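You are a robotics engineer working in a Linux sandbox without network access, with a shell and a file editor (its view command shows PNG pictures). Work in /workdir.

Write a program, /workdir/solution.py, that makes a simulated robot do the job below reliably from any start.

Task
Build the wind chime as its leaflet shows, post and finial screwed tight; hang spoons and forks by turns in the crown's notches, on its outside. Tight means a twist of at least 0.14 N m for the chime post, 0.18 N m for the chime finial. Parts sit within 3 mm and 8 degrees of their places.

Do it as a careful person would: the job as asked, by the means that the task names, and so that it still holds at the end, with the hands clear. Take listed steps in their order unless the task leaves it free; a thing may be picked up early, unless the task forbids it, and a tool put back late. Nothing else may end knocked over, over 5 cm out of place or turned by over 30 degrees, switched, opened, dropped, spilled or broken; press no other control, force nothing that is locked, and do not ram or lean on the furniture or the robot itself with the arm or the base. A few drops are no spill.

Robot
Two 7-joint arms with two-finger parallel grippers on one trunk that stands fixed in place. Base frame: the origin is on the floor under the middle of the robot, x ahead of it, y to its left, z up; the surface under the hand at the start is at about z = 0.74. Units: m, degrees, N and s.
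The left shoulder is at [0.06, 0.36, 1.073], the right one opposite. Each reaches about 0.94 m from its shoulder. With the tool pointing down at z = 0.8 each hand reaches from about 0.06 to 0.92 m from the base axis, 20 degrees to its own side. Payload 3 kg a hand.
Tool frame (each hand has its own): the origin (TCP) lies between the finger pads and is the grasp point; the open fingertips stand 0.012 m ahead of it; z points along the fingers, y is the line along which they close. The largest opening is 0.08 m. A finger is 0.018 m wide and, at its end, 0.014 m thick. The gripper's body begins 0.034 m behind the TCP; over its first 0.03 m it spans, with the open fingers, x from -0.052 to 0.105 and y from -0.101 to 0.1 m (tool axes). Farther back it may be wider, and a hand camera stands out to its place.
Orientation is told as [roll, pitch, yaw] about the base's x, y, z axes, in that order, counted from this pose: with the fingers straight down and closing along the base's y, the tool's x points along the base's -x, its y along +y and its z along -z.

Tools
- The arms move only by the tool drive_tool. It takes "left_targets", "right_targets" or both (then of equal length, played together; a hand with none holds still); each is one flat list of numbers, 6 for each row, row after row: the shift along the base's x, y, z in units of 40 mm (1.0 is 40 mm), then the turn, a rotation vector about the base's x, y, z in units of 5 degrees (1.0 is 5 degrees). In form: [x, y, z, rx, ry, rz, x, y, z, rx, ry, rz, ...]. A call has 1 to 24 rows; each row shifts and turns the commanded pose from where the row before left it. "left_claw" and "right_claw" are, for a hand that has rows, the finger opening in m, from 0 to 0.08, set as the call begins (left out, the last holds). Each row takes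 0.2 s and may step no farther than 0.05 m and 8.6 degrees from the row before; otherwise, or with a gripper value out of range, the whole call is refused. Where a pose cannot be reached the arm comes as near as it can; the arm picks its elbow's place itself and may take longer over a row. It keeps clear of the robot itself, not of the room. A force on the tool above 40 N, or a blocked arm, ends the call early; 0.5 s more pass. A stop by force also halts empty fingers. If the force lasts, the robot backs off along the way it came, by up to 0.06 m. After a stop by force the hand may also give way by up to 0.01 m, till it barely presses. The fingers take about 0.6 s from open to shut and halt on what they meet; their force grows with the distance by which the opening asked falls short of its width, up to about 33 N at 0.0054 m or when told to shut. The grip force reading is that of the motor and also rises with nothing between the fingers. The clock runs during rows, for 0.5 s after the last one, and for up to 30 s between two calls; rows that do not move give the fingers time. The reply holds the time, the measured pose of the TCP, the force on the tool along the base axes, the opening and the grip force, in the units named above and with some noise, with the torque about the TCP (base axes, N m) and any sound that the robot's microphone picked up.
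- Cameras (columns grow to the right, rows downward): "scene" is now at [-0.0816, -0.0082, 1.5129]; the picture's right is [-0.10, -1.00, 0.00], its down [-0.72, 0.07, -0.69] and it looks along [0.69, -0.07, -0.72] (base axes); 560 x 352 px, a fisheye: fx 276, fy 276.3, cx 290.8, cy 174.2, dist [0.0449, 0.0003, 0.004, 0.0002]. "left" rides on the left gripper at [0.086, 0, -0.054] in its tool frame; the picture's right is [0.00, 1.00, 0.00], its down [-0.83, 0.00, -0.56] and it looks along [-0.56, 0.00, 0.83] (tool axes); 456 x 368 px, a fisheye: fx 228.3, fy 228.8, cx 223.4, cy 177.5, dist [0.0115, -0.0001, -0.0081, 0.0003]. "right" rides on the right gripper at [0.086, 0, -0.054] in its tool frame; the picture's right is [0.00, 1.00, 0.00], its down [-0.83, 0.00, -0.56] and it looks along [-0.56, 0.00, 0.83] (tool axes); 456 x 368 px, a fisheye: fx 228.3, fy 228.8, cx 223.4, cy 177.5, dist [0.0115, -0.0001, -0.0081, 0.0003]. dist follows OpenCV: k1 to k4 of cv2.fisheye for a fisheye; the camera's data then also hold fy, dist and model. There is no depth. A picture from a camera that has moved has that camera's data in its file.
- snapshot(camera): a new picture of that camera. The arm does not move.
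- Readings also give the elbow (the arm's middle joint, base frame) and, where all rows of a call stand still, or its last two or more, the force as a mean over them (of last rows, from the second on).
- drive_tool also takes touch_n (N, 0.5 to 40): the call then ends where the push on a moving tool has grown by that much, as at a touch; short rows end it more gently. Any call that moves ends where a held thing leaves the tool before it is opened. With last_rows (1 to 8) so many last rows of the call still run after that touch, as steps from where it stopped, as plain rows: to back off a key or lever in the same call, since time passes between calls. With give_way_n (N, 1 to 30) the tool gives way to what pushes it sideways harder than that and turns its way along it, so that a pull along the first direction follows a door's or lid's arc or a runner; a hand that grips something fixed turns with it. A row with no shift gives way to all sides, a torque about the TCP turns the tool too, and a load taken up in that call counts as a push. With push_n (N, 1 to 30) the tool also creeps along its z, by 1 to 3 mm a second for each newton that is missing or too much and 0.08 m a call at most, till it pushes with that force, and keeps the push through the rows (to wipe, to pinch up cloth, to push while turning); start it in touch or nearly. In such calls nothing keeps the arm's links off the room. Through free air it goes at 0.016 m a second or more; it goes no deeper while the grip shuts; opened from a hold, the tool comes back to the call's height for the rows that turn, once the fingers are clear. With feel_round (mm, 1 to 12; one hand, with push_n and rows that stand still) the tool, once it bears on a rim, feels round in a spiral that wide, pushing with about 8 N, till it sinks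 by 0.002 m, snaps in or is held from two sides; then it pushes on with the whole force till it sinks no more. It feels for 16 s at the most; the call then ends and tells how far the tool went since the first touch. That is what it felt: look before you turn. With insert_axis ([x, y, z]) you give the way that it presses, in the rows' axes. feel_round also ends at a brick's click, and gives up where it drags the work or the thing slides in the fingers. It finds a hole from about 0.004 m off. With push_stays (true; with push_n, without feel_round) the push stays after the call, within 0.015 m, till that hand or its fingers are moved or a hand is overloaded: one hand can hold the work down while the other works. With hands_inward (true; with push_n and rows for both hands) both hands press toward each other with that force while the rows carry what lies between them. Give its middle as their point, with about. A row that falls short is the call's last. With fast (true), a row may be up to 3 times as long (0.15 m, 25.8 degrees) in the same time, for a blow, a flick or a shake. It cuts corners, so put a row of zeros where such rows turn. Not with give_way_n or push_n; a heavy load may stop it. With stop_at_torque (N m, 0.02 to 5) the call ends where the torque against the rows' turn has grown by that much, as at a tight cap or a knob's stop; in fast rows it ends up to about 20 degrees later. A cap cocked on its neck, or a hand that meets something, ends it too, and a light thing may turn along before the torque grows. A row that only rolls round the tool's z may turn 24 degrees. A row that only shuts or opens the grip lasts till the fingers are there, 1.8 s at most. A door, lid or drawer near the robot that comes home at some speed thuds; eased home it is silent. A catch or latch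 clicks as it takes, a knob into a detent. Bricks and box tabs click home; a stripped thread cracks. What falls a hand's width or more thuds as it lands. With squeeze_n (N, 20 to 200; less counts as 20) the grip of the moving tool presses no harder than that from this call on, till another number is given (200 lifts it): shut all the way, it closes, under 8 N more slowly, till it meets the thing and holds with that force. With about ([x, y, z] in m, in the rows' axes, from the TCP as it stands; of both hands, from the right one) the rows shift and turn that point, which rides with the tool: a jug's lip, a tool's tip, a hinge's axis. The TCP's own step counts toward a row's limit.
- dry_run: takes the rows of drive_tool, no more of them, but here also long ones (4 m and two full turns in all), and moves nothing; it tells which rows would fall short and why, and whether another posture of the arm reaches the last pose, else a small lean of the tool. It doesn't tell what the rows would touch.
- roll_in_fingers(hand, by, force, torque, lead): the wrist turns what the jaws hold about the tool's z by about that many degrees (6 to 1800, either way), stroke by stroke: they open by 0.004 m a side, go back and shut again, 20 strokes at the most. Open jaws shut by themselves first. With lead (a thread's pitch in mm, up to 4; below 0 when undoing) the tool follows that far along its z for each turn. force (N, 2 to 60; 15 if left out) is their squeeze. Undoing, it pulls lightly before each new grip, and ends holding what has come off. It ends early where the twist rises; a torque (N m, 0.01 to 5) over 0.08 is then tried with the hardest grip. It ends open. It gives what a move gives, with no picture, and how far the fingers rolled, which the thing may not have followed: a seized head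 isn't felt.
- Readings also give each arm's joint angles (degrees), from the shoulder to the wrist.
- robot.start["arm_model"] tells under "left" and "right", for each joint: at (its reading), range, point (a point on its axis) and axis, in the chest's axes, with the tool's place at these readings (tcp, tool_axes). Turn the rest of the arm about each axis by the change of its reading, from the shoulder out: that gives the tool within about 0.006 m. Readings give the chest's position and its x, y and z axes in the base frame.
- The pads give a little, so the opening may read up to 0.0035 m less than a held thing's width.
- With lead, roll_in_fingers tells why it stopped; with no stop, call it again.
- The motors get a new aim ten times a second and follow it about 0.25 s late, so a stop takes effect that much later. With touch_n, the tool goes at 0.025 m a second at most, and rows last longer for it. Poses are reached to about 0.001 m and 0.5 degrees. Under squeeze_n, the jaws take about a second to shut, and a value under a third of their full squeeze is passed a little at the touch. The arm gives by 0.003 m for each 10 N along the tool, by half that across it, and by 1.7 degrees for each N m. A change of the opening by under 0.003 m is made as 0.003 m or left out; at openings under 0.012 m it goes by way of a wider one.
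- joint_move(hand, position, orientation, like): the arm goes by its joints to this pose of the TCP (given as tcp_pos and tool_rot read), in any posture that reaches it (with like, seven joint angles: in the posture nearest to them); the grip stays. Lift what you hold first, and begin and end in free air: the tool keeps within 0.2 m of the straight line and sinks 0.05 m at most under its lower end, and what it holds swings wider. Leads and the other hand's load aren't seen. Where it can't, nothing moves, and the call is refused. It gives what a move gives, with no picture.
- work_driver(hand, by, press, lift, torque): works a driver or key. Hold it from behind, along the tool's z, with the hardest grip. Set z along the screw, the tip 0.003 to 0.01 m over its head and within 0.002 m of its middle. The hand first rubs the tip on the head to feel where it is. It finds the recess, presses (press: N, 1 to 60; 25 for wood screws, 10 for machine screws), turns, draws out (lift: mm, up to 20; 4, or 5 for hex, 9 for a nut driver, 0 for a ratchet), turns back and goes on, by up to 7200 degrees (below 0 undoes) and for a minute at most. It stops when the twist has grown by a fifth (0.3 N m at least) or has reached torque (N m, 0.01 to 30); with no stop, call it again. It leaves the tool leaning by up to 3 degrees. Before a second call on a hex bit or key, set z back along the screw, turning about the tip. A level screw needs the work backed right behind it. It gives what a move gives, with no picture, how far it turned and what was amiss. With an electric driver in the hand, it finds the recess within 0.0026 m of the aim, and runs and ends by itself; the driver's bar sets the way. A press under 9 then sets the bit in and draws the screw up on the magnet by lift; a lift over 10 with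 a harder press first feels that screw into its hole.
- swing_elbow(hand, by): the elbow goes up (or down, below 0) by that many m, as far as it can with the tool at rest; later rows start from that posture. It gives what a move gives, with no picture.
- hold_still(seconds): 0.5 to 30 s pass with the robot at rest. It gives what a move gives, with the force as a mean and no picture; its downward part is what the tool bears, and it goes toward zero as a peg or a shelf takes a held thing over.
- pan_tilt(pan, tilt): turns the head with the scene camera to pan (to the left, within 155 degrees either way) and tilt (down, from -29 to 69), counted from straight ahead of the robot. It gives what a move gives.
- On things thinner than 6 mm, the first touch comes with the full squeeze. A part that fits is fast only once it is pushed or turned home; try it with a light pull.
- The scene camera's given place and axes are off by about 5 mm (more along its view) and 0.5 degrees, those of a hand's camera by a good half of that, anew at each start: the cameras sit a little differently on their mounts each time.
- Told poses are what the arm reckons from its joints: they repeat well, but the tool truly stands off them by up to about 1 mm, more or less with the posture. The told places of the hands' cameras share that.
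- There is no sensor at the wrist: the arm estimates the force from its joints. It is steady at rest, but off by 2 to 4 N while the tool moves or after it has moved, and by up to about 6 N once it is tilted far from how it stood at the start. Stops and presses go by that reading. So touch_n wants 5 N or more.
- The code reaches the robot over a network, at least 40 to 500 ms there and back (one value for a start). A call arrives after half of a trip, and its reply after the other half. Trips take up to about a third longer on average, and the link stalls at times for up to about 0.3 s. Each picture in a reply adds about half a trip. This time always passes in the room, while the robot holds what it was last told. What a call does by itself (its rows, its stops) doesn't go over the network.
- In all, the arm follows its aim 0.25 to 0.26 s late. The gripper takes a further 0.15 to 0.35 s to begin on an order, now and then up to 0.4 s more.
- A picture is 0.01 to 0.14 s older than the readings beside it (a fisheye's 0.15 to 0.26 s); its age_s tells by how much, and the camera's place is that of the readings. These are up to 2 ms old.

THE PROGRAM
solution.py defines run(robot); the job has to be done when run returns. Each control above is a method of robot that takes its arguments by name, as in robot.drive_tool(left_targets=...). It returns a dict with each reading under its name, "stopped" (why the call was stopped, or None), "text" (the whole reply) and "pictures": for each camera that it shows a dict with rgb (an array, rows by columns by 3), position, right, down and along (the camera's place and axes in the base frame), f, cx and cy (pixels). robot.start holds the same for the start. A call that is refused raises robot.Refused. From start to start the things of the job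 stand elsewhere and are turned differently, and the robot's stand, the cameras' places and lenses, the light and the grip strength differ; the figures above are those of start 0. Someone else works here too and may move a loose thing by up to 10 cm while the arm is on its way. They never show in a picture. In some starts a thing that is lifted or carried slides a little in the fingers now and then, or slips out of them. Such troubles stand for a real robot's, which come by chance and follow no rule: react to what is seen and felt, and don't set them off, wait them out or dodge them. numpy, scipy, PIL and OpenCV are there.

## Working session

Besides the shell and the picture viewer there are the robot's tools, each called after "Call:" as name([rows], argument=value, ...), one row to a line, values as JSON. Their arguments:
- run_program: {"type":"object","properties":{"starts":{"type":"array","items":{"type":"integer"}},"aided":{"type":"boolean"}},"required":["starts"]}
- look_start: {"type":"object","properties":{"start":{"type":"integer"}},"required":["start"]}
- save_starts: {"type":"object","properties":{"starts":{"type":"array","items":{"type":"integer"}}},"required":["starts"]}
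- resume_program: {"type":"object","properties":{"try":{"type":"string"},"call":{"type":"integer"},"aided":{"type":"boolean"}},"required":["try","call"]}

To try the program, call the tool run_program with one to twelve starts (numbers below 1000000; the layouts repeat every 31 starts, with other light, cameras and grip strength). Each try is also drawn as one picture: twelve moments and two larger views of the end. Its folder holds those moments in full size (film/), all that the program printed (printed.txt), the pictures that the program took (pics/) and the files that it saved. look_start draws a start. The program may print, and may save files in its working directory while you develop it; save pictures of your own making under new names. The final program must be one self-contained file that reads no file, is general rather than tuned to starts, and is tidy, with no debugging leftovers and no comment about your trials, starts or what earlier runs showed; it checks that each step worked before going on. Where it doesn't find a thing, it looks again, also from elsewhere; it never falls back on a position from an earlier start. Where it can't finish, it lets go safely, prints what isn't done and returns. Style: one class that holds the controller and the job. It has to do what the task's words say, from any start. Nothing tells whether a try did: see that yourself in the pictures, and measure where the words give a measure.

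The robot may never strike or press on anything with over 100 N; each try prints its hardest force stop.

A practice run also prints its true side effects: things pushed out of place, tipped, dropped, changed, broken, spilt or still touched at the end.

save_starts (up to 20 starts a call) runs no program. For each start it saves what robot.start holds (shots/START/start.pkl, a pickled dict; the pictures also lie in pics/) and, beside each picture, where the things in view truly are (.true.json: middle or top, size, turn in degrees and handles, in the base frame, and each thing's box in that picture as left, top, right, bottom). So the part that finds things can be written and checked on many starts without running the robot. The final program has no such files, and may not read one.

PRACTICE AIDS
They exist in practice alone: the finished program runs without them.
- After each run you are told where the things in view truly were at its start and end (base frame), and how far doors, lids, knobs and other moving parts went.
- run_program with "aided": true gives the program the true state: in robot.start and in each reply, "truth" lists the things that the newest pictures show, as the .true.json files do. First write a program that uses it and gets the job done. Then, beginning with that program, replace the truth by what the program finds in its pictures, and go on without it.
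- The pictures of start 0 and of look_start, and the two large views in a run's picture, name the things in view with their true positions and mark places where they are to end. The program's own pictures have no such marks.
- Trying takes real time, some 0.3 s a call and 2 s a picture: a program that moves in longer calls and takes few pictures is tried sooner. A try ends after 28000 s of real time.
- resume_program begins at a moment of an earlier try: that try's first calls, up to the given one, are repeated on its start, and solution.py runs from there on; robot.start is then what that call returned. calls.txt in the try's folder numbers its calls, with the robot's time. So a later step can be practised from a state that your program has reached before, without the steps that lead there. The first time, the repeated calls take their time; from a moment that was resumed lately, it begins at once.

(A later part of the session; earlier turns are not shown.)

View /workdir/tmp/scene.png

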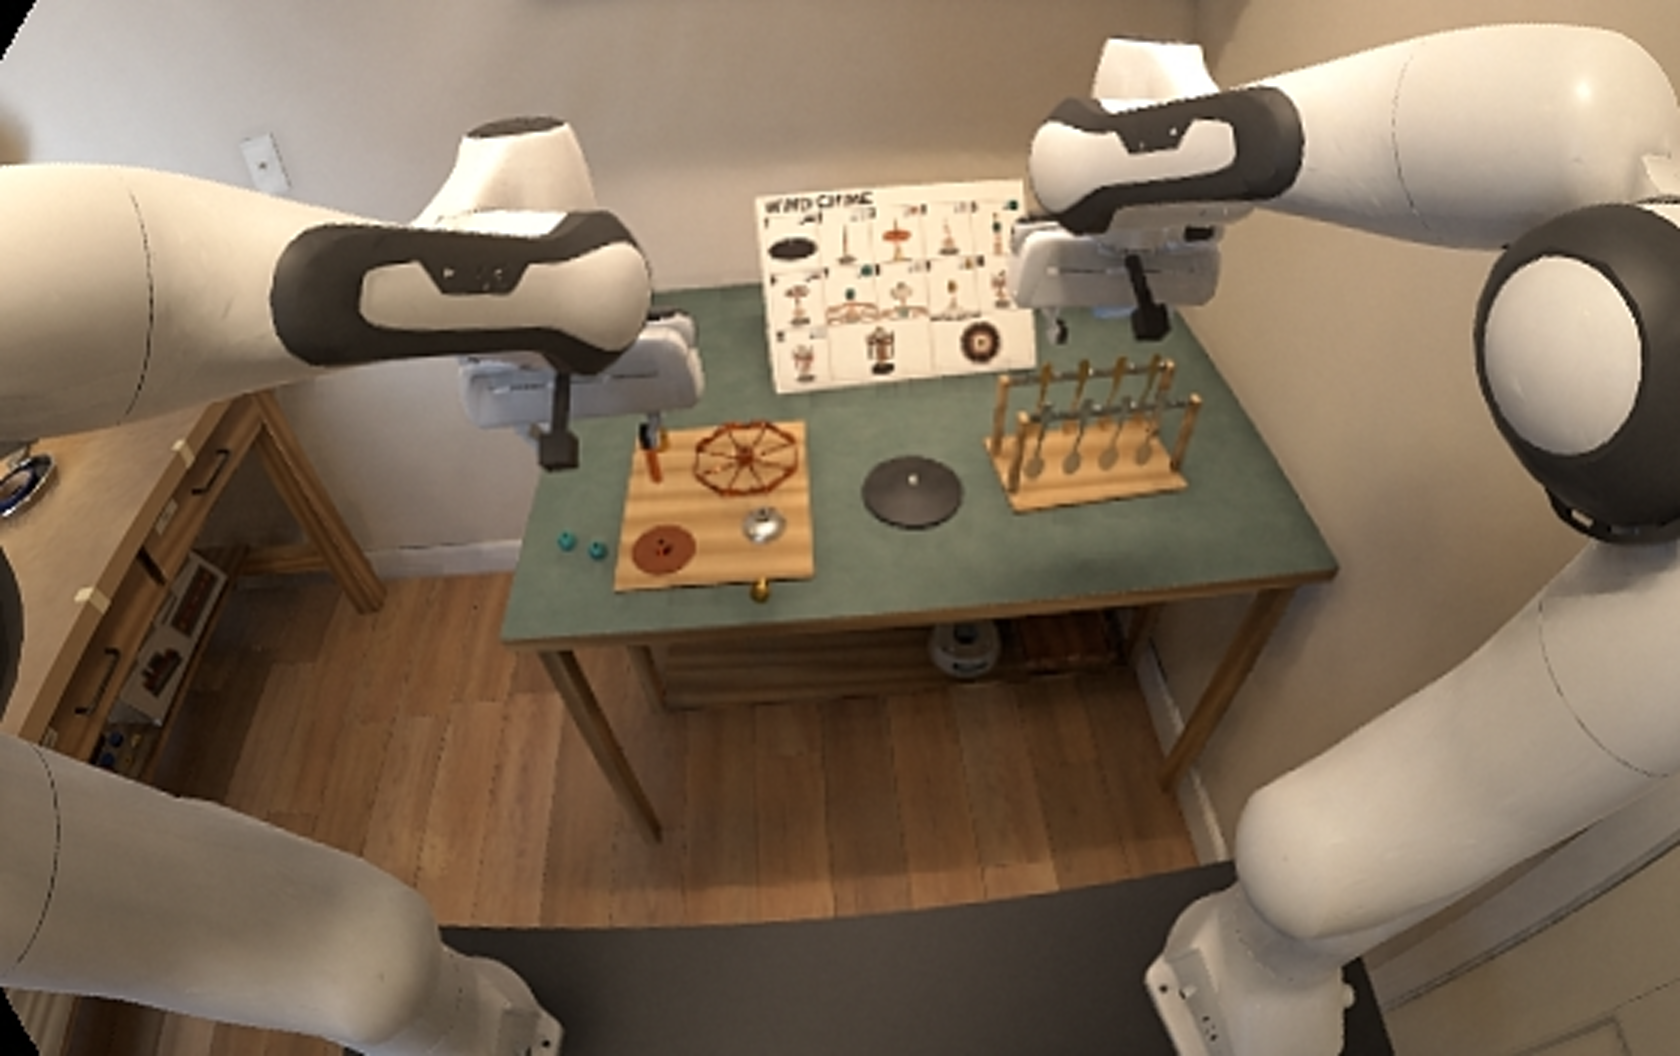

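Call:
look_start(start=1)

```text
t: 0.0
left_tcp_pos: [0.558, 0.2396, 1.0532]
left_tool_rot: [0.0, 0.0, 0.0]
left_wrist_force: [0.0, 0.0, 0.0]
left_ft_torque: [0.0, 0.0, 0.0]
left_width: 0.0799
left_grip_force: 0.1
left_joint angles: [9.0, -4.9, 4.5, 127.0, 0.5, 57.8, 13.3]
left_elbow: [0.1129, 0.3449, 1.395]
right_tcp_pos: [0.6096, -0.2212, 1.0186]
right_tool_rot: [0.0, -0.1, 0.0]
right_wrist_force: [0.0, 0.0, 0.0]
right_ft_torque: [0.0, 0.0, 0.0]
right_width: 0.0799
right_grip_force: 0.0
right_joint angles: [9.7, 6.3, 4.5, 118.7, -0.6, 54.9, 14.6]
right_elbow: [0.1738, -0.3341, 1.3781]
chest position: [-0.0001, 0.0002, 1.0732]
chest axes: [[1.0, 0.0, 0.0], [0.0, 1.0, 0.0], [0.0, 0.0, 1.0]]
head pan, tilt: [11.2, 44.9]
pictures: runs/003_start1/pics/000_scene.png, runs/003_start1/pics/000_right.png, runs/003_start1/pics/000_left.png
```

```bash
cd /workdir; python3 -c "
import pickle,cv2,numpy as np,json
names=set()
for s in range(31):
    d=pickle.load(open(f'shots/{s}/start.pkl','rb'))
    T={}
    for c in ['scene','left','right']:
        for t in json.load(open(f'shots/{s}/pics/000_{c}.true.json'))['things']:
            T[(t['name'],tuple(t['centre']))]=t
            names.add((t['name'],tuple(t['size'])))
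    if s<15: continue
    print('---',s,d['left_tcp_pos'],d['right_tcp_pos'],d['head pan, tilt'],d['left_tool_rot'],d['right_tool_rot'])
    print('  ',' | '.join(f\"{k[0].split()[-1]} {T[k]['centre']} {T[k]['yaw']:.0f} t{T[k]['tilt']}\" for k in sorted(T) if not('spoon' in k[0] or 'fork' in k[0])))
    L=[(k[0][6],k[1][0],k[1][1],T[k]['yaw']) for k in sorted(T) if 'spoon' in k[0] or 'fork' in k[0]]
    print('   ',len(L),L[0],L[-1])
print(sorted(names))
ims=[pickle.load(open(f'shots/{s}/start.pkl','rb'))['pictures']['scene']['rgb'][...,::-1] for s in range(31)]
for j in range(3):
    L=ims[j*12:j*12+12]
    while len(L)<12: L.append(np.zeros_like(L[0]))
    cv2.imwrite(f'tmp/m{j}.png',np.vstack([np.hstack(L[i*3:i*3+3]) for i in range(4)]))
"
```

```text
--- 15 [0.487, 0.262, 1.0325] [0.5167, -0.1673, 1.0599] [-16.1, 25.5] [0.0, 0.0, 0.0] [0.0, 0.0, 0.0]
   bead [0.579, 0.265, 0.758] 130 t0 | bead [0.693, 0.313, 0.758] 97 t0 | dome [0.674, 0.212, 0.761] -158 t0 | foot [0.748, -0.039, 0.757] -99 t0 | post [0.841, 0.309, 0.864] -89 t0 | disc [0.586, 0.338, 0.756] 179 t0 | crown [0.797, 0.183, 0.757] -89 t0 | tube [0.771, 0.308, 0.783] -89 t0
    8 ('f', 0.678, -0.394, -113.0) ('s', 0.678, -0.187, -113.0)
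--- 16 [0.5035, 0.2043, 1.0628] [0.6463, -0.2649, 1.0512] [-16.8, 39.0] [0.0, 0.0, 0.0] [0.0, 0.0, 0.0]
   bead [0.568, 0.306, 0.75] -124 t0 | bead [0.717, 0.359, 0.75] -32 t0 | dome [0.659, 0.128, 0.761] -123 t0 | foot [0.758, -0.068, 0.757] -77 t0 | post [0.845, 0.265, 0.864] -90 t0 | disc [0.64, 0.245, 0.756] -90 t0 | crown [0.8, 0.14, 0.757] -90 t0 | tube [0.775, 0.265, 0.783] -90 t0
    8 ('f', 0.736, -0.289, -90.0) ('s', 0.657, -0.369, -90.0)
--- 17 [0.5884, 0.144, 1.0097] [0.5866, -0.2595, 1.0031] [-11.9, 38.7] [0.0, 0.0, -0.1] [0.0, 0.0, 0.0]
   bead [0.635, 0.124, 0.758] 12 t0 | bead [0.69, 0.304, 0.75] 152 t0 | dome [0.67, 0.065, 0.761] -90 t0 | foot [0.783, -0.143, 0.757] 177 t0 | post [0.845, 0.215, 0.864] -90 t0 | disc [0.64, 0.195, 0.756] -90 t0 | crown [0.8, 0.09, 0.757] -90 t0 | tube [0.775, 0.215, 0.783] -90 t0
    8 ('f', 0.744, -0.487, -114.0) ('s', 0.749, -0.281, -114.0)
--- 18 [0.4715, 0.2538, 1.0631] [0.6101, -0.2203, 1.0324] [23.6, 55.8] [0.2, 0.0, -0.3] [0.0, 0.0, 0.1]
   bead [0.533, 0.363, 0.75] 39 t180 | bead [0.629, 0.309, 0.758] 27 t0 | dome [0.67, 0.215, 0.761] -90 t0 | foot [0.837, 0.034, 0.757] 157 t0 | post [0.845, 0.365, 0.864] -90 t0 | disc [0.717, 0.474, 0.748] 70 t0 | crown [0.8, 0.24, 0.757] -90 t0 | tube [0.775, 0.365, 0.783] -90 t0
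    8 ('f', 0.751, -0.336, -102.0) ('s', 0.713, -0.134, -102.0)
--- 19 [0.4897, 0.2441, 1.0647] [0.6173, -0.2899, 1.0834] [-20.5, 25.8] [0.0, 0.0, -0.1] [0.0, 0.0, -0.1]
   bead [0.634, 0.34, 0.75] -108 t0 | bead [0.704, 0.354, 0.75] 124 t0 | dome [0.72, 0.115, 0.761] -90 t0 | foot [0.747, -0.058, 0.757] -17 t0 | post [0.895, 0.265, 0.864] -90 t0 | disc [0.653, 0.247, 0.756] 94 t0 | crown [0.85, 0.14, 0.757] -90 t0 | tube [0.825, 0.265, 0.783] -90 t0
    8 ('f', 0.849, -0.44, -97.0) ('s', 0.793, -0.241, -97.0)
--- 20 [0.5984, 0.2524, 1.0019] [0.6433, -0.2558, 1.0331] [9.7, 53.6] [0.0, 0.0, 0.0] [-0.1, 0.0, 0.0]
   bead [0.635, 0.353, 0.75] 54 t0 | bead [0.721, 0.285, 0.758] -62 t0 | dome [0.706, 0.36, 0.753] 163 t0 | foot [0.838, -0.066, 0.757] 5 t0 | post [0.845, 0.265, 0.864] -90 t0 | disc [0.571, 0.137, 0.755] 27 t9 | crown [0.8, 0.14, 0.757] -90 t0 | tube [0.775, 0.265, 0.783] -90 t0
    8 ('f', 0.71, -0.223, -80.0) ('s', 0.654, -0.369, -80.0)
--- 21 [0.514, 0.251, 1.0463] [0.5966, -0.2748, 1.0596] [3.6, 40.6] [0.0, 0.0, 0.0] [-0.1, -0.1, 0.0]
   bead [0.63, 0.273, 0.758] 91 t0 | bead [0.681, 0.319, 0.758] -171 t0 | dome [0.666, 0.19, 0.761] -154 t0 | foot [0.733, -0.013, 0.757] -10 t0 | post [0.836, 0.341, 0.864] -82 t0 | disc [0.595, 0.344, 0.756] -75 t0 | crown [0.809, 0.211, 0.757] -82 t0 | tube [0.766, 0.331, 0.783] -82 t0
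    8 ('f', 0.767, -0.335, -91.0) ('s', 0.69, -0.144, -91.0)
--- 22 [0.6244, 0.1837, 1.0259] [0.5769, -0.2753, 1.0431] [2.9, 34.9] [0.0, 0.0, 0.0] [0.0, -0.1, 0.0]
   bead [0.664, 0.275, 0.758] -31 t0 | bead [0.693, 0.347, 0.75] -13 t0 | dome [0.675, 0.104, 0.761] -87 t0 | foot [0.752, -0.071, 0.757] -12 t0 | post [0.843, 0.262, 0.864] -87 t0 | disc [0.601, 0.369, 0.748] 161 t0 | crown [0.804, 0.135, 0.757] -87 t0 | tube [0.773, 0.259, 0.783] -87 t0
    8 ('f', 0.772, -0.303, -73.0) ('s', 0.734, -0.454, -73.0)
--- 23 [0.5489, 0.1774, 1.0879] [0.5774, -0.3635, 1.0333] [-17.0, 44.0] [0.2, -0.2, -0.1] [0.0, 0.0, 0.0]
   bead [0.562, 0.112, 0.75] 158 t0 | bead [0.712, 0.189, 0.758] 20 t0 | dome [0.596, 0.051, 0.761] 95 t0 | foot [0.695, -0.183, 0.757] -55 t0 | post [0.845, 0.165, 0.864] -90 t0 | disc [0.639, 0.274, 0.748] 9 t0 | crown [0.8, 0.04, 0.757] -90 t0 | tube [0.775, 0.165, 0.783] -90 t0
    8 ('f', 0.752, -0.54, -101.0) ('s', 0.712, -0.338, -101.0)
--- 24 [0.5316, 0.2943, 1.1078] [0.4787, -0.2097, 1.0131] [4.9, 49.7] [0.0, 0.0, 0.0] [0.0, 0.0, 0.1]
   bead [0.666, 0.127, 0.758] -116 t0 | bead [0.764, 0.361, 0.75] 59 t0 | dome [0.692, 0.382, 0.753] 150 t0 | foot [0.788, -0.085, 0.757] 127 t0 | post [0.895, 0.265, 0.864] -90 t0 | disc [0.691, 0.221, 0.756] -143 t0 | crown [0.85, 0.14, 0.757] -90 t0 | tube [0.825, 0.265, 0.783] -90 t0
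    8 ('f', 0.755, -0.27, -74.0) ('s', 0.716, -0.421, -74.0)
--- 25 [0.539, 0.2432, 1.0618] [0.532, -0.1983, 1.0429] [7.6, 38.9] [0.0, 0.0, 0.0] [0.0, 0.1, 0.1]
   bead [0.6, 0.234, 0.758] 2 t0 | bead [0.691, 0.367, 0.75] -118 t0 | dome [0.677, 0.189, 0.761] -8 t0 | foot [0.824, -0.085, 0.757] -128 t0 | post [0.845, 0.265, 0.864] -90 t0 | disc [0.6, 0.336, 0.753] 51 t6 | crown [0.8, 0.14, 0.757] -90 t0 | tube [0.775, 0.265, 0.783] -90 t0
    8 ('f', 0.74, -0.455, -91.0) ('s', 0.663, -0.264, -91.0)
--- 26 [0.4902, 0.1964, 1.0831] [0.5957, -0.3595, 1.0125] [1.2, 37.7] [0.0, 0.0, 0.0] [0.0, 0.0, 0.0]
   bead [0.613, 0.31, 0.75] 87 t0 | bead [0.71, 0.301, 0.75] 82 t0 | dome [0.67, 0.065, 0.761] -90 t0 | foot [0.827, -0.117, 0.757] 28 t0 | post [0.845, 0.215, 0.864] -90 t0 | disc [0.568, 0.126, 0.754] 71 t9 | crown [0.8, 0.09, 0.757] -90 t0 | tube [0.775, 0.215, 0.783] -90 t0
    8 ('f', 0.727, -0.509, -104.0) ('s', 0.695, -0.305, -104.0)
--- 27 [0.4762, 0.2471, 1.1026] [0.559, -0.2768, 1.0979] [13.6, 48.4] [0.0, 0.0, 0.0] [0.0, 0.0, 0.0]
   bead [0.566, 0.158, 0.75] -105 t0 | bead [0.662, 0.38, 0.75] -165 t0 | dome [0.67, 0.115, 0.761] -90 t0 | foot [0.754, -0.06, 0.757] 161 t0 | post [0.845, 0.265, 0.864] -90 t0 | disc [0.64, 0.245, 0.756] -90 t0 | crown [0.8, 0.14, 0.757] -90 t0 | tube [0.775, 0.265, 0.783] -90 t0
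    8 ('f', 0.691, -0.471, -115.0) ('s', 0.698, -0.265, -115.0)
--- 28 [0.6557, 0.2319, 1.0425] [0.5518, -0.307, 1.0086] [-4.4, 52.4] [0.0, 0.0, 0.0] [0.0, 0.0, 0.0]
   bead [0.59, 0.129, 0.758] -77 t0 | bead [0.618, 0.207, 0.758] -87 t0 | dome [0.675, 0.118, 0.761] -86 t0 | foot [0.739, -0.074, 0.757] -112 t0 | post [0.841, 0.279, 0.864] -86 t0 | disc [0.616, 0.303, 0.756] 30 t0 | crown [0.803, 0.151, 0.757] -86 t0 | tube [0.771, 0.274, 0.783] -86 t0
    8 ('f', 0.738, -0.447, -99.0) ('s', 0.691, -0.246, -99.0)
--- 29 [0.6541, 0.2434, 1.097] [0.256, -0.5974, 1.0085] [0.1, 56.8] [0.0, 0.0, 0.0] [0.1, 0.0, 0.0]
   bead [0.597, 0.001, 0.758] 74 t0 | bead [0.648, 0.27, 0.75] 180 t0 | dome [0.67, 0.015, 0.761] -90 t0 | foot [0.831, -0.165, 0.757] 163 t0 | post [0.845, 0.165, 0.864] -90 t0 | disc [0.64, 0.145, 0.756] -90 t0 | crown [0.8, 0.04, 0.757] -90 t0 | tube [0.775, 0.165, 0.783] -90 t0
    8 ('f', 0.77, -0.517, -112.0) ('s', 0.768, -0.311, -112.0)
--- 30 [0.6023, 0.1615, 1.0726] [0.5793, -0.2687, 1.1082] [-2.8, 44.6] [-0.1, 0.0, 0.0] [0.0, 0.0, -0.1]
   bead [0.605, 0.14, 0.758] 155 t0 | bead [0.708, 0.318, 0.75] -87 t0 | dome [0.67, 0.115, 0.761] -90 t0 | foot [0.8, -0.095, 0.757] 173 t0 | post [0.845, 0.265, 0.864] -90 t0 | disc [0.599, 0.272, 0.756] 167 t0 | crown [0.8, 0.14, 0.757] -90 t0 | tube [0.775, 0.265, 0.783] -90 t0
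    8 ('f', 0.704, -0.456, -109.0) ('s', 0.689, -0.25, -109.0)
[('chime bead', (0.024, 0.024, 0.02)), ('chime dome', (0.06, 0.06, 0.026)), ('chime foot', (0.136, 0.136, 0.034)), ('chime fork', (0.021, 0.013, 0.138)), ('chime post', (0.025, 0.025, 0.233)), ('chime spoon', (0.028, 0.013, 0.137)), ('clapper disc', (0.084, 0.084, 0.016)), ('copper crown', (0.143, 0.143, 0.018)), ('copper tube', (0.016, 0.016, 0.07))]
```

View /workdir/tmp/m0.png

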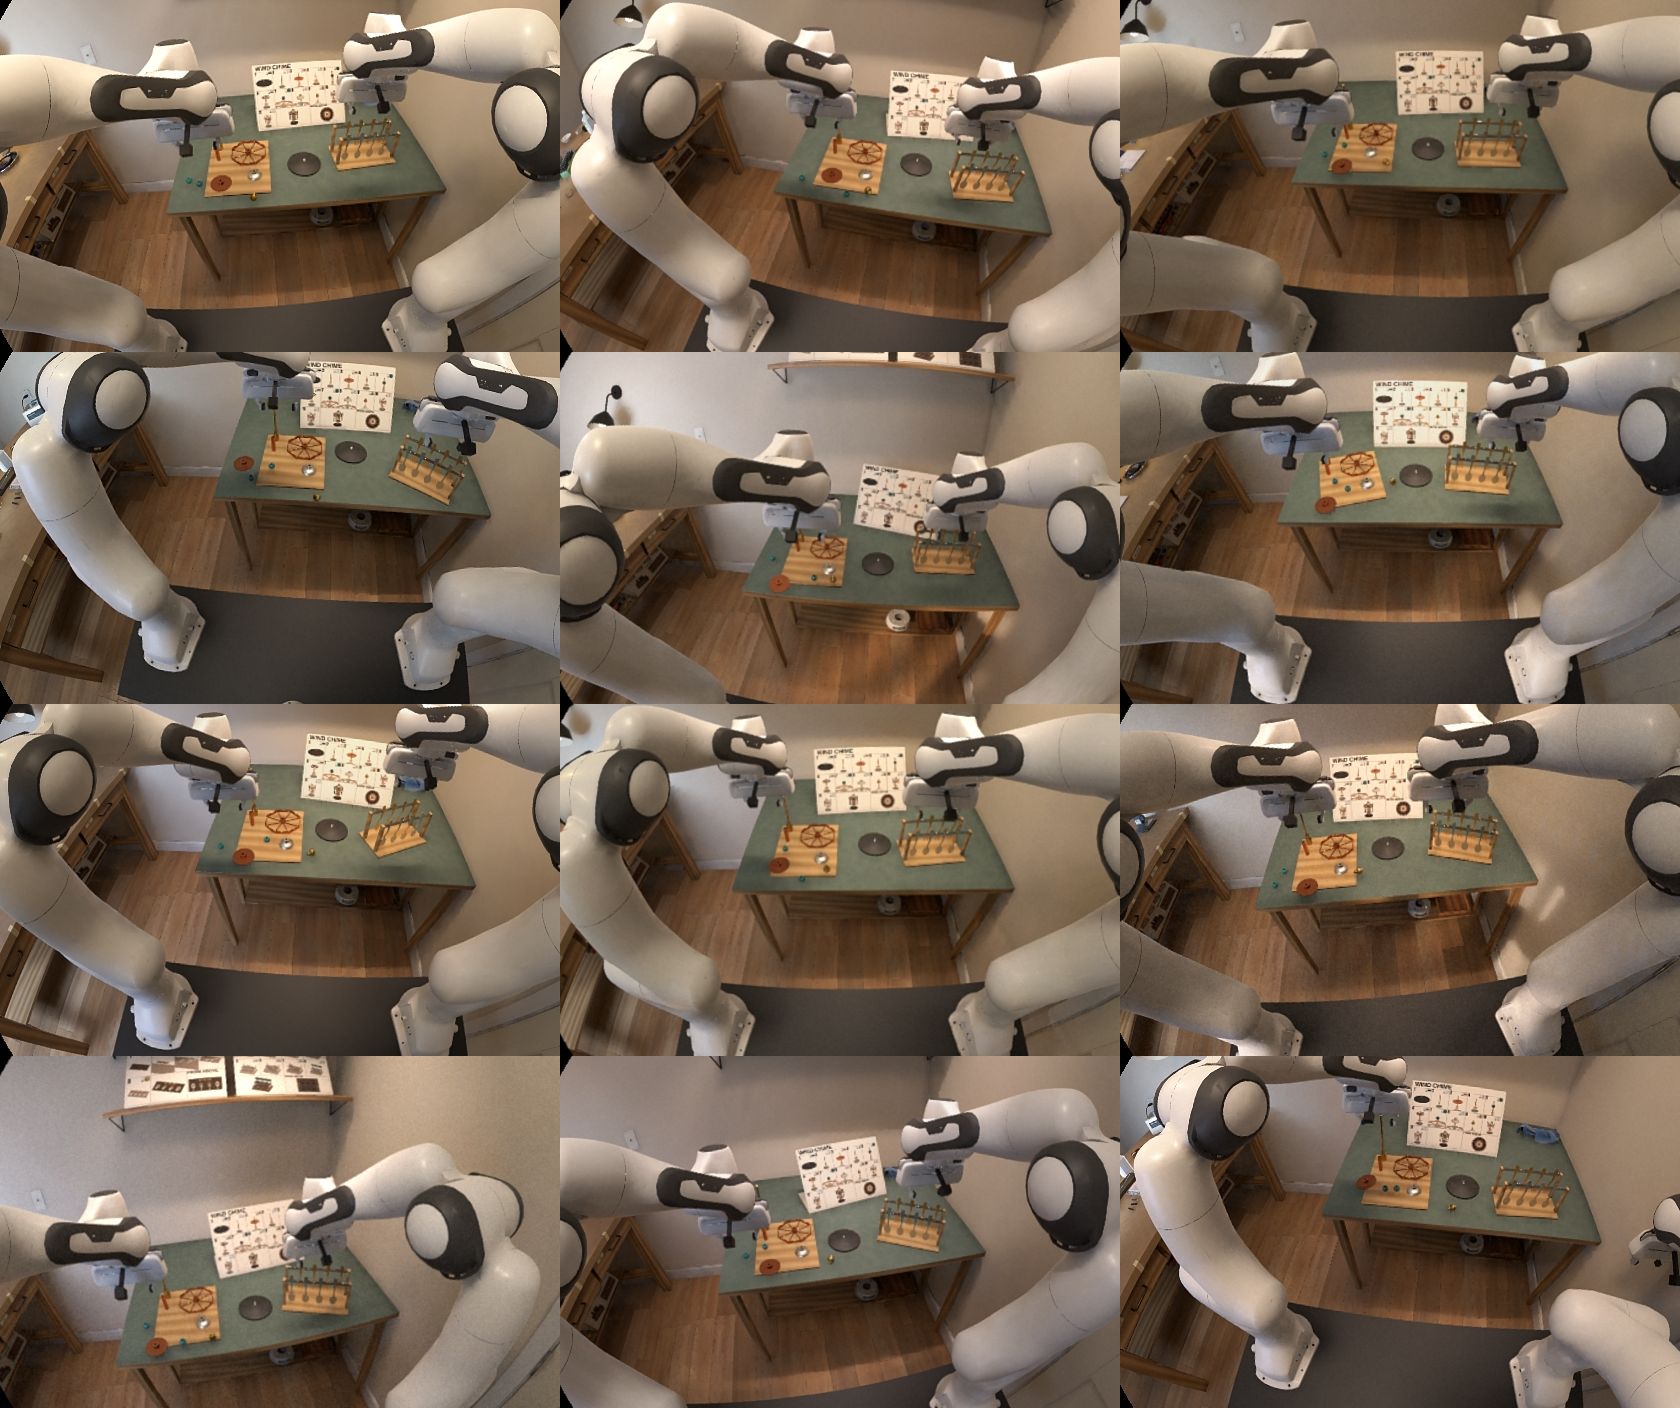

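```bash
cd /workdir; mkdir -p dev; cat > dev/base.py <<'EOF'
import numpy as np, cv2, pickle
from scipy.spatial.transform import Rotation as Rot
R0=np.diag([-1.,1,-1])
def rpy(r=0,p=0,y=0): return Rot.from_euler('xyz',[r,p,y],degrees=True).as_matrix()@R0
def to_rpy(R): return Rot.from_matrix(R@R0).as_euler('xyz',degrees=True)
class Bot:
    def __init__(s,robot):
        s.r=robot; s.last=robot.start; s.n=0; s.shots=[]
        s.cmd={h:s.pose(h) for h in('left','right')}
    def pose(s,h): return np.array(s.last[h+'_tcp_pos']),rpy(*s.last[h+'_tool_rot'])
    def brief(s,h,tag=''):
        l=s.last
        print(tag,h,'t',l['t'],l[h+'_tcp_pos'],l[h+'_tool_rot'],'F',l[h+'_wrist_force'],'T',l[h+'_ft_torque'],'w',l[h+'_width'],l[h+'_grip_force'],'stop',l['stopped'])
    def move(s,h,p=None,R=None,claw=None,step=0.04,rstep=8.0,hold=0,**kw):
        p0,Ra=s.cmd[h]
        p=p0 if p is None else np.array(p,float); R=Ra if R is None else R
        rv=Rot.from_matrix(R@Ra.T).as_rotvec(degrees=True)
        n=max(1,int(np.ceil(max(np.linalg.norm(p-p0)/step,np.linalg.norm(rv)/rstep))))
        rows=[list((p-p0)/n/0.04)+list(rv/n/5)]*n+[[0]*6]*hold
        while rows:
            a={h+'_targets':[float(v) for r in rows[:24] for v in r]}
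            if claw is not None: a[h+'_claw']=claw
            s.last=s.r.drive_tool(**a,**kw); rows=rows[24:]
            if s.last['stopped']:
                s.cmd[h]=s.pose(h); return s.last
        s.cmd[h]=(p,R)
        return s.last
    def snap(s,c,tag=''):
        r=s.r.snapshot(camera=c); pic=r['pictures'][c]
        s.shots.append((tag,c,pic,{k:v for k,v in r.items() if k!='pictures'}))
        return pic
    def save(s): pickle.dump(s.shots,open('shots.pkl','wb'))
EOF
cat > dev/e1.py <<'EOF'
def run(robot):
    b=Bot(robot)
    r=b.move('left',[0.45,0.4,1.1]); print(r['text']); print(r.keys(), r['pictures'].keys())
    r=b.move('right',[0.72,-0.1,1.05],rpy(0,-15,0)); b.brief('right')
    r=robot.snapshot(camera='right'); print(r['text']); print(r.keys())
    b.snap('right','l0')
    for y in(-0.0,-0.12,-0.24):
        for x,z in((0.93,1.03),(0.88,0.93)):
            b.move('right',[x,y,z],rpy(0,-20,0),hold=1); b.brief('right'); b.snap('right','l')
    b.move('right',[0.7,-0.3,1.1],rpy())
    b.save()
EOF
cat dev/base.py dev/e1.py > solution.py
python3 - <<'EOF'
import pickle,numpy as np,cv2
d=pickle.load(open('shots/0/start.pkl','rb'))
def ray(p,uv):
    K=np.array([[p['f'],0,p['cx']],[0,p['fy'],p['cy']],[0,0,1]])
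    x,y=cv2.fisheye.undistortPoints(np.array([[uv]],float),K,np.array(p['dist']))[0,0]
    v=x*p['right']+y*p['down']+p['along']; return p['position'],v/np.linalg.norm(v)
p=d['pictures']['scene']
for uv in[(778/3,392/3),(1035/3,367/3)]:
    o,v=ray(p,uv); print(o+v*(0.745-o[2])/v[2])
for uv in[(756/3,197/3),(1022/3,181/3)]:
    o,v=ray(p,uv); print([ (o+v*(z-o[2])/v[2]).round(3) for z in (0.9,0.95,1.0)])
EOF
```

```text
[0.94325228 0.03561317 0.745     ]
[ 0.97221075 -0.37615398  0.745     ]
[array([1.33 , 0.061, 0.9  ]), array([1.215, 0.056, 0.95 ]), array([1.1 , 0.05, 1.  ])]
[array([ 1.363, -0.435,  0.9  ]), array([ 1.245, -0.4  ,  0.95 ]), array([ 1.127, -0.365,  1.   ])]
```

```bash
cd /workdir; sed -i 's/((0.93,1.03),(0.88,0.93))/((0.93,1.03),(0.90,0.96))/; s/for y in(-0.0,-0.12,-0.24)/for y in(-0.05,-0.16,-0.27)/' dev/e1.py; cat dev/base.py dev/e1.py > solution.py
```

```text
(no output)
```

Call:
run_program(starts=[0], aided=true)

```text
start 0: the program ran to its end; ended at 16 s after 17 calls; force stops 0; side effects: none; picture: runs/004_start0/film.png
truly, at the start (base frame, m): chime foot middle [0.718, -0.135, 0.757], turned 70.0 degrees; clapper disc middle [0.64, 0.195, 0.756], turned -90.0 degrees; copper tube middle [0.775, 0.215, 0.783], turned -90.0 degrees; chime bead middle [0.646, 0.282, 0.75], turned -10.0 degrees; copper crown middle [0.8, 0.09, 0.757], turned -90.0 degrees; chime bead middle [0.667, 0.327, 0.75], turned 177.0 degrees; chime dome middle [0.67, 0.065, 0.761], turned -90.0 degrees; chime spoon middle [0.702, -0.295, 0.831], turned -85.0 degrees; chime fork middle [0.784, -0.316, 0.831], turned -85.0 degrees; chime spoon middle [0.707, -0.349, 0.831], turned -85.0 degrees; chime fork middle [0.789, -0.37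, 0.831], turned -85.0 degrees; chime spoon middle [0.711, -0.403, 0.831], turned -85.0 degrees; chime fork middle [0.794, -0.424, 0.831], turned -85.0 degrees; chime spoon middle [0.716, -0.457, 0.831], turned -85.0 degrees; chime fork middle [0.798, -0.478, 0.831], turned -85.0 degrees; chime post middle [0.845, 0.215, 0.864], turned -90.0 degrees
truly, at the end (base frame, m): chime foot middle [0.718, -0.135, 0.757], turned 70.0 degrees; clapper disc middle [0.64, 0.195, 0.756], turned -90.0 degrees; copper tube middle [0.775, 0.215, 0.783], turned -90.0 degrees; chime bead middle [0.646, 0.282, 0.75], turned -10.0 degrees; copper crown middle [0.8, 0.09, 0.757], turned -90.0 degrees; chime bead middle [0.667, 0.327, 0.75], turned 177.0 degrees; chime dome middle [0.67, 0.065, 0.761], turned -90.0 degrees; chime spoon middle [0.702, -0.295, 0.831], turned -85.0 degrees; chime fork middle [0.784, -0.316, 0.831], turned -85.0 degrees; chime spoon middle [0.707, -0.349, 0.831], turned -85.0 degrees; chime fork middle [0.789, -0.37, 0.831], turned -85.0 degrees; chime spoon middle [0.711, -0.403, 0.831], turned -85.0 degrees; chime fork middle [0.794, -0.424, 0.831], turned -85.0 degrees; chime spoon middle [0.716, -0.457, 0.831], turned -85.0 degrees; chime fork middle [0.798, -0.478, 0.831], turned -85.0 degrees; chime post middle [0.845, 0.215, 0.864], turned -90.0 degrees
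t: 2.5
left_tcp_pos: [0.4503, 0.3997, 1.1007]
left_tool_rot: [0.0, 0.1, -0.1]
left_wrist_force: [-1.2, 1.7, -1.5]
left_ft_torque: [-0.11, -0.21, 0.04]
left_width: 0.08
left_grip_force: 0.1
left_joint angles: [3.3, -29.0, -8.2, 142.9, -4.3, 66.1, -2.1]
left_elbow: [-0.0209, 0.3761, 1.3889]
right_tcp_pos: [0.5699, -0.2929, 1.0895]
right_tool_rot: [0.0, 0.0, 0.0]
right_wrist_force: [-1.3, -1.1, -0.2]
right_ft_torque: [0.11, 0.0, -0.12]
right_width: 0.08
right_grip_force: 0.1
right_joint angles: [5.0, -6.5, 2.4, 123.3, 0.3, 63.2, 7.3]
right_elbow: [0.1061, -0.3531, 1.3961]
left joints allow a turn about the tool's z of: [260.0, -180.0]
chest position: [-0.0001, 0.0, 1.073]
chest axes: [[1.0, 0.0, 0.0], [0.0, 1.0, 0.0], [0.0, 0.0, 1.0]]
head pan, tilt: [-5.7, 46.1]
dict_keys(['stopped', 'text', 't', 'left_tcp_pos', 'left_tool_rot', 'left_wrist_force', 'left_ft_torque', 'left_width', 'left_grip_force', 'left_joint angles', 'left_elbow', 'right_tcp_pos', 'right_tool_rot', 'right_wrist_force', 'right_ft_torque', 'right_width', 'right_grip_force', 'right_joint angles', 'right_elbow', "left joints allow a turn about the tool's z of", 'chest position', 'chest axes', 'head pan, tilt', 'truth', 'pictures']) dict_keys([])
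 right t 4.5 [0.7192, -0.1005, 1.0505] [-0.1, -14.8, -0.1] F [1.2, -2.5, -1.2] T [0.16, 0.34, 0.03] w 0.08 0.1 stop None
taken
dict_keys(['stopped', 'text', 'taken', 'truth', 'pictures'])
 right t 6.6 [0.8591, -0.0671, 1.0366] [0.0, -18.4, -0.2] F [0.2, -0.6, -1.8] T [0.05, 0.13, -0.02] w 0.08 0.1 stop None
 right t 8.3 [0.8294, -0.0674, 0.9668] [0.0, -18.4, -0.2] F [1.1, -0.9, -0.3] T [-0.06, 0.23, -0.34] w 0.08 0.1 stop None
 right t 10.0 [0.8595, -0.1768, 1.0373] [0.0, -18.4, -0.2] F [-1.2, 0.1, -1.8] T [-0.06, 0.11, -0.19] w 0.08 0.1 stop None
 right t 11.2 [0.8289, -0.1774, 0.9667] [-0.1, -18.4, -0.2] F [-0.4, -2.0, -0.1] T [0.07, 0.14, -0.06] w 0.08 0.0 stop None
 right t 12.9 [0.8599, -0.2872, 1.0367] [0.0, -18.4, -0.1] F [0.4, -1.3, -2.8] T [0.13, 0.27, -0.23] w 0.08 0.1 stop None
 right t 14.2 [0.8294, -0.2873, 0.9666] [0.0, -18.4, -0.1] F [0.1, -0.8, -1.6] T [0.13, 0.27, -0.21] w 0.08 0.0 stop None
```

```bash
cd /workdir; ls runs/004_start0 runs/004_start0/*/; cat runs/004_start0/calls.txt | head -20; python3 - <<'EOF'
import pickle,numpy as np,cv2,glob
f=glob.glob('runs/004_start0/**/shots.pkl',recursive=True)[0]
S=pickle.load(open(f,'rb'))
ims=[cv2.resize(s[2]['rgb'][...,::-1],None,fx=1.3,fy=1.3,interpolation=cv2.INTER_CUBIC) for s in S[1:]]
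cv2.imwrite('tmp/a.png',np.vstack([np.hstack(ims[0::2]),np.hstack(ims[1::2])]))
print(S[1][3]['truth'])
EOF
```

```text
runs/004_start0:
calls.txt
film
film.png
pics
printed.txt
shots.pkl
solution.py

runs/004_start0/film/:
00_0s.png
01_0s.png
02_7s.png
03_7s.png
04_7s.png
05_7s.png
06_13s.png
07_13s.png
08_13s.png
09_13s.png
10_16s.png
11_16s.png

runs/004_start0/pics/:
000_left.json
000_left.png
000_right.json
000_right.png
000_scene.json
000_scene.png
003_right.json
003_right.png
004_right.json
004_right.png
007_right.json
007_right.png
009_right.json
009_right.png
011_right.json
011_right.png
013_right.json
013_right.png
016_right.json
016_right.png
018_right.json
018_right.png
1 2.5 s drive_tool
2 4.5 s drive_tool
3 4.5 s snapshot
4 4.6 s snapshot
5 6.6 s drive_tool
6 6.7 s snapshot
7 8.3 s drive_tool
8 8.4 s snapshot
9 10.0 s drive_tool
10 10.1 s snapshot
11 11.2 s drive_tool
12 11.3 s snapshot
13 12.9 s drive_tool
14 13.0 s snapshot
15 14.2 s drive_tool
16 14.2 s snapshot
17 16.4 s drive_tool
[{'name': 'chime foot', 'centre': [0.718, -0.135, 0.757], 'size': [0.136, 0.136, 0.034], 'yaw': 70.0, 'tilt': 0, 'foot_top_z': [0.74, 0.774]}, {'name': 'clapper disc', 'centre': [0.64, 0.195, 0.756], 'size': [0.084, 0.084, 0.016], 'yaw': -90.0, 'tilt': 0, 'foot_top_z': [0.748, 0.764]}, {'name': 'copper tube', 'centre': [0.775, 0.215, 0.783], 'size': [0.016, 0.016, 0.07], 'yaw': -90.0, 'tilt': 0, 'foot_top_z': [0.748, 0.818]}, {'name': 'chime bead', 'centre': [0.646, 0.282, 0.75], 'size': [0.024, 0.024, 0.02], 'yaw': -10.0, 'tilt': 0, 'foot_top_z': [0.74, 0.76]}, {'name': 'copper crown', 'centre': [0.8, 0.09, 0.757], 'size': [0.143, 0.143, 0.018], 'yaw': -90.0, 'tilt': 0, 'foot_top_z': [0.748, 0.766]}, {'name': 'chime bead', 'centre': [0.667, 0.327, 0.75], 'size': [0.024, 0.024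, 0.02], 'yaw': 177.0, 'tilt': 0, 'foot_top_z': [0.74, 0.76]}, {'name': 'chime dome', 'centre': [0.67, 0.065, 0.761], 'size': [0.06, 0.06, 0.026], 'yaw': -90.0, 'tilt': 0, 'foot_top_z': [0.748, 0.774]}, {'name': 'chime spoon', 'centre': [0.702, -0.295, 0.831], 'size': [0.028, 0.013, 0.137], 'yaw': -85.0, 'tilt': 0, 'foot_top_z': [0.763, 0.9]}, {'name': 'chime fork', 'centre': [0.784, -0.316, 0.831], 'size': [0.021, 0.013, 0.138], 'yaw': -85.0, 'tilt': 0, 'foot_top_z': [0.762, 0.9]}, {'name': 'chime spoon', 'centre': [0.707, -0.349, 0.831], 'size': [0.028, 0.013, 0.137], 'yaw': -85.0, 'tilt': 0, 'foot_top_z': [0.763, 0.9]}, {'name': 'chime fork', 'centre': [0.789, -0.37, 0.831], 'size': [0.021, 0.013, 0.138], 'yaw': -85.0, 'tilt': 0, 'foot_top_z': [0.762, 0.9]}, {'name': 'chime spoon', 'centre': [0.711, -0.403, 0.831], 'size': [0.028, 0.013, 0.137], 'yaw': -85.0, 'tilt': 0, 'foot_top_z': [0.763, 0.9]}, {'name': 'chime fork', 'centre': [0.794, -0.424, 0.831], 'size': [0.021, 0.013, 0.138], 'yaw': -85.0, 'tilt': 0, 'foot_top_z': [0.762, 0.9]}, {'name': 'chime spoon', 'centre': [0.716, -0.457, 0.831], 'size': [0.028, 0.013, 0.137], 'yaw': -85.0, 'tilt': 0, 'foot_top_z': [0.763, 0.9]}, {'name': 'chime fork', 'centre': [0.798, -0.478, 0.831], 'size': [0.021, 0.013, 0.138], 'yaw': -85.0, 'tilt': 0, 'foot_top_z': [0.762, 0.9]}, {'name': 'chime post', 'centre': [0.845, 0.215, 0.864], 'size': [0.025, 0.025, 0.233], 'yaw': -90.0, 'tilt': 0, 'foot_top_z': [0.748, 0.981]}]
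```

View /workdir/tmp/a.png

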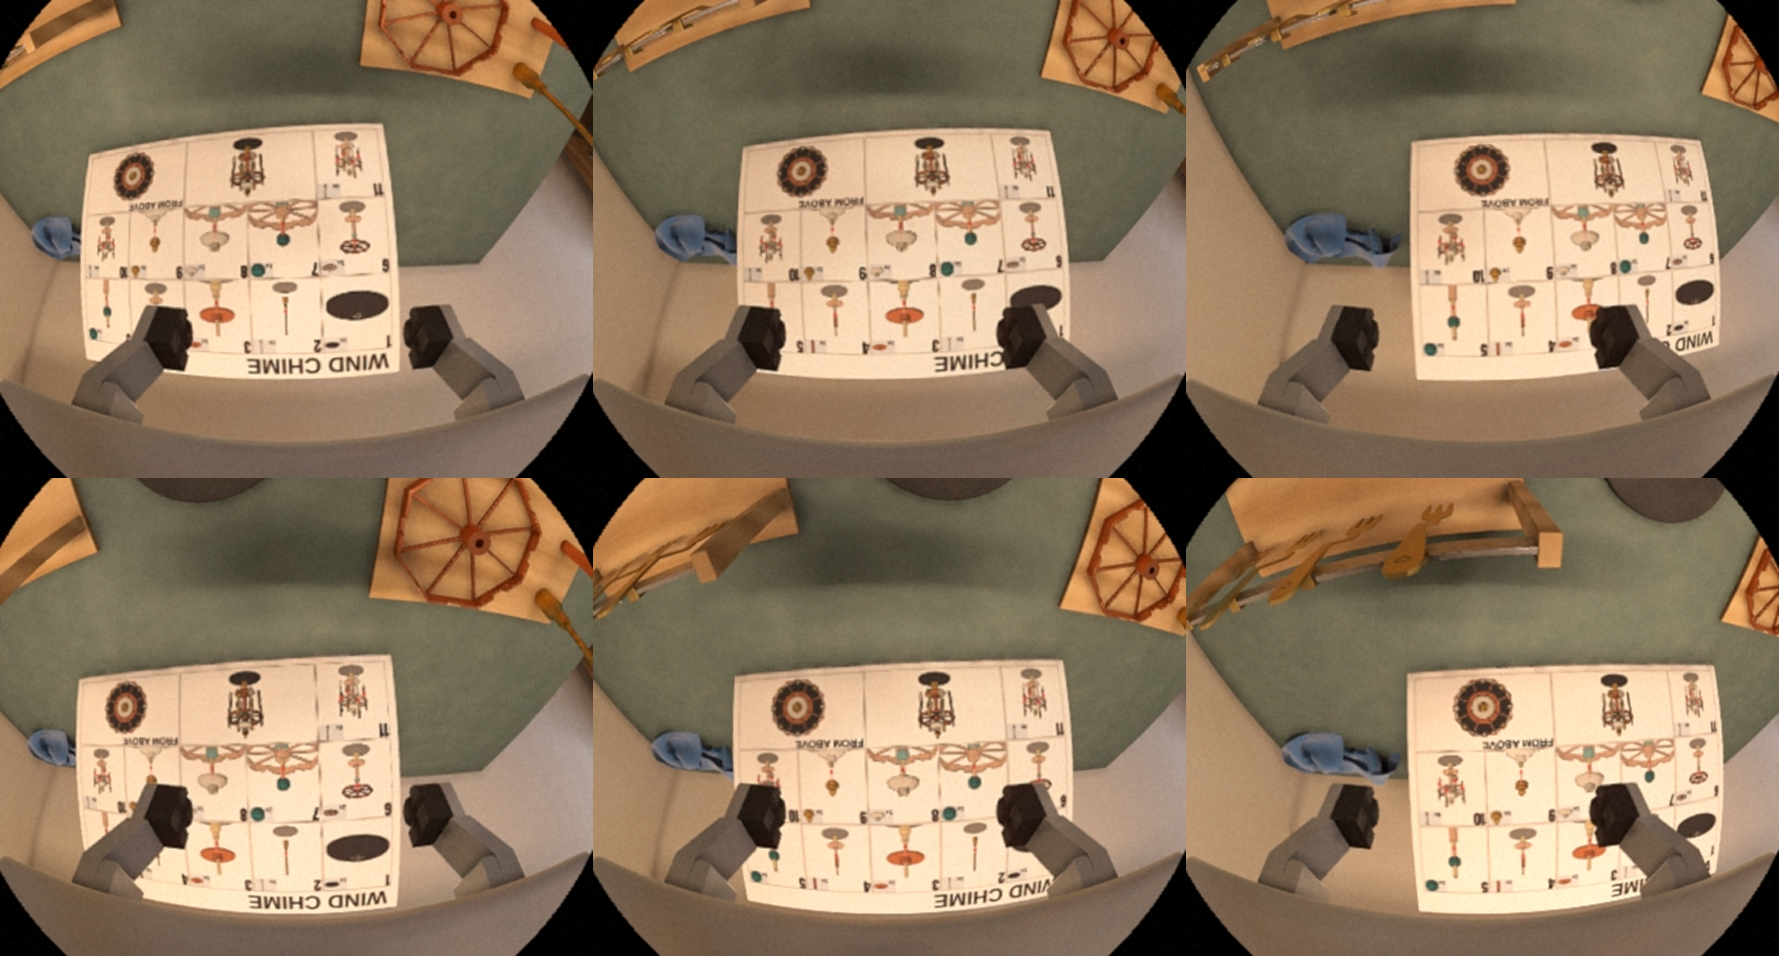

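```bash
cd /workdir; cat > dev/tools.py <<'EOF'
import numpy as np, cv2, pickle, glob, json
from scipy.spatial.transform import Rotation as Rot
from scipy.optimize import least_squares
R0=np.diag([-1.,1,-1])
def rpy(r=0,p=0,y=0): return Rot.from_euler('xyz',[r,p,y],degrees=True).as_matrix()@R0
def to_rpy(R): return Rot.from_matrix(R@R0).as_euler('xyz',degrees=True)
def rays(p,uv):
    uv=np.asarray(uv,float); x=(uv[...,0]-p['cx'])/p['f']; y=(uv[...,1]-p['cy'])/p['fy']
    r=np.hypot(x,y)+1e-12; t=r.copy(); k=p['dist']
    for _ in range(8): t=r/(1+k[0]*t**2+k[1]*t**4+k[2]*t**6+k[3]*t**8)
    s=np.sin(t)/r
    return (x*s)[...,None]*p['right']+(y*s)[...,None]*p['down']+np.cos(t)[...,None]*p['along']
def proj(p,P):
    d=np.asarray(P,float)-p['position']; x=d@p['right']; y=d@p['down']; z=d@p['along']
    r=np.hypot(x,y)+1e-12; t=np.arctan2(r,z); k=p['dist']
    s=t*(1+k[0]*t**2+k[1]*t**4+k[2]*t**6+k[3]*t**8)/r
    return np.stack([p['cx']+p['f']*x*s,p['cy']+p['fy']*y*s],-1)
def tri(obs):
    A=np.zeros((3,3)); b=np.zeros(3)
    for p,uv in obs:
        v=rays(p,uv); v=v/np.linalg.norm(v); M=np.eye(3)-np.outer(v,v); A+=M; b+=M@p['position']
    return np.linalg.solve(A,b)
def onz(p,uv,z):
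    v=rays(p,uv); return p['position']+v*((z-p['position'][2])/v[...,2])[...,None]
def warp(p,o,ex,ey,w,h,res):
    """picture on the plane through o (middle); ex right, ey down"""
    u=(np.arange(int(w/res))-int(w/res)/2+.5)*res; v=(np.arange(int(h/res))-int(h/res)/2+.5)*res
    P=np.asarray(o,float)+u[None,:,None]*np.asarray(ex,float)+v[:,None,None]*np.asarray(ey,float)
    uv=proj(p,P).astype(np.float32)
    return cv2.remap(np.ascontiguousarray(p['rgb'][...,::-1]),uv[...,0],uv[...,1],cv2.INTER_CUBIC)
def view(p,c,size,res,grid=0.01,vertical=False):
    """virtual view toward c, upright; with a mm grid on its rim"""
    c=np.asarray(c,float); a=c-p['position']; a/=np.linalg.norm(a)
    ex=np.cross(a,[0,0,1.]); ex/=np.linalg.norm(ex); ey=np.array([0,0,-1.]) if vertical else np.cross(a,ex)
    w,h=(size,size) if np.isscalar(size) else size
    im=warp(p,c,ex,ey,w,h,res); ticks(im,res,grid); return im
def ticks(im,res,grid):
    H,W=im.shape[:2]
    for i in range(-40,41):
        x=int(round(W/2-.5+i*grid/res)); y=int(round(H/2-.5+i*grid/res)); L=14 if i==0 else 7
        if 0<=x<W: im[:L,x]=(255,255,0); im[-L:,x]=(255,255,0)
        if 0<=y<H: im[y,:L]=(255,255,0); im[y,-L:]=(255,255,0)
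def top(p,c,size,res,grid=0.01):
    im=warp(p,c,[0,-1,0],[-1,0,0],size,size,res); ticks(im,res,grid); return im
def tile(ims,n):
    H=max(i.shape[0] for i in ims); W=max(i.shape[1] for i in ims)
    ims=[cv2.copyMakeBorder(i,0,H-i.shape[0]+2,0,W-i.shape[1]+2,cv2.BORDER_CONSTANT) for i in ims]
    while len(ims)%n: ims.append(np.zeros_like(ims[0]))
    return np.vstack([np.hstack(ims[i:i+n]) for i in range(0,len(ims),n)])
def shots(run): return pickle.load(open(glob.glob(f'/workdir/runs/{run}*/shots.pkl')[0],'rb'))
def start(s): return pickle.load(open(f'/workdir/shots/{s}/start.pkl','rb'))
def truth(s):
    T={}
    for c in ['scene','left','right']:
        for t in json.load(open(f'/workdir/shots/{s%31}/pics/000_{c}.true.json'))['things']: T[(t['name'],tuple(t['centre']))]=t
    return list(T.values())
AM=start(0)['arm_model']
def chain(h,q):
    m=AM[h]; R=np.eye(3); t=np.zeros(3); pts=[]
    for i in range(7):
        a=np.array(m['axis'][i]); a/=np.linalg.norm(a); c=np.array(m['point'][i])
        pts.append(R@c+t+[0,0,1.073])
        Ri=Rot.from_rotvec(a*np.radians(q[i]-m['at'][i])).as_matrix()
        t=R@(c-Ri@c)+t; R=R@Ri
    return R@m['tcp']+t+[0,0,1.073],R@np.array(m['tool_axes']).T,pts
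def ik(h,p,R,q0=None,w=0.002):
    m=AM[h]; lo,hi=np.array(m['range']).T; q0=np.array(m['at'] if q0 is None else q0,float)
    def f(q):
        a,B,_=chain(h,q); return np.r_[(a-p)*1000,Rot.from_matrix(B@R.T).as_rotvec(degrees=True),w*(q-q0)]
    r=least_squares(f,np.clip(q0,lo+1,hi-1),bounds=(lo,hi)); return r.x,np.linalg.norm(r.fun[:6])
EOF
cd dev; python3 - <<'EOF'
from tools import *
S=shots('004')
a,b=S[1][2],S[5][2]
for u,v in zip([(90,155),(383,124),(88,360),(400,371)],[(1412,141),(1700,134),(1417,379),(1720,345)]):
    print(tri([(a,np.array(u)/1.3),(b,(np.array(v)-[1186,0])/1.3)]).round(3))
l=S[1][3]
# reach map
for pitch in (0,-20,-45,-70,-90):
  for z in (0.76,0.9,1.0,1.05):
    lo,hi=0.5,1.2
    for _ in range(8):
        x=(lo+hi)/2
        if ik('left',np.array([x,0.36,z]),rpy(0,pitch,0))[1]<1: lo=x
        else: hi=x
    print(pitch,z,round(lo-0.06,3),end=' | ')
  print()
EOF
```

```text
[ 0.984 -0.37   0.744]
[0.951 0.05  0.741]
[ 1.139 -0.361  1.005]
[1.099 0.06  1.007]
0 0.76 0.801 | 0 0.9 0.809 | 0 1.0 0.798 | 0 1.05 0.787 | 
-20 0.76 0.858 | -20 0.9 0.875 | -20 1.0 0.869 | -20 1.05 0.861 | 
-45 0.76 0.891 | -45 0.9 0.921 | -45 1.0 0.929 | -45 1.05 0.927 | 
-70 0.76 0.44 | -70 0.9 0.44 | -70 1.0 0.938 | -70 1.05 0.943 | 
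-90 0.76 0.44 | -90 0.9 0.44 | -90 1.0 0.44 | -90 1.05 0.44 | 
```

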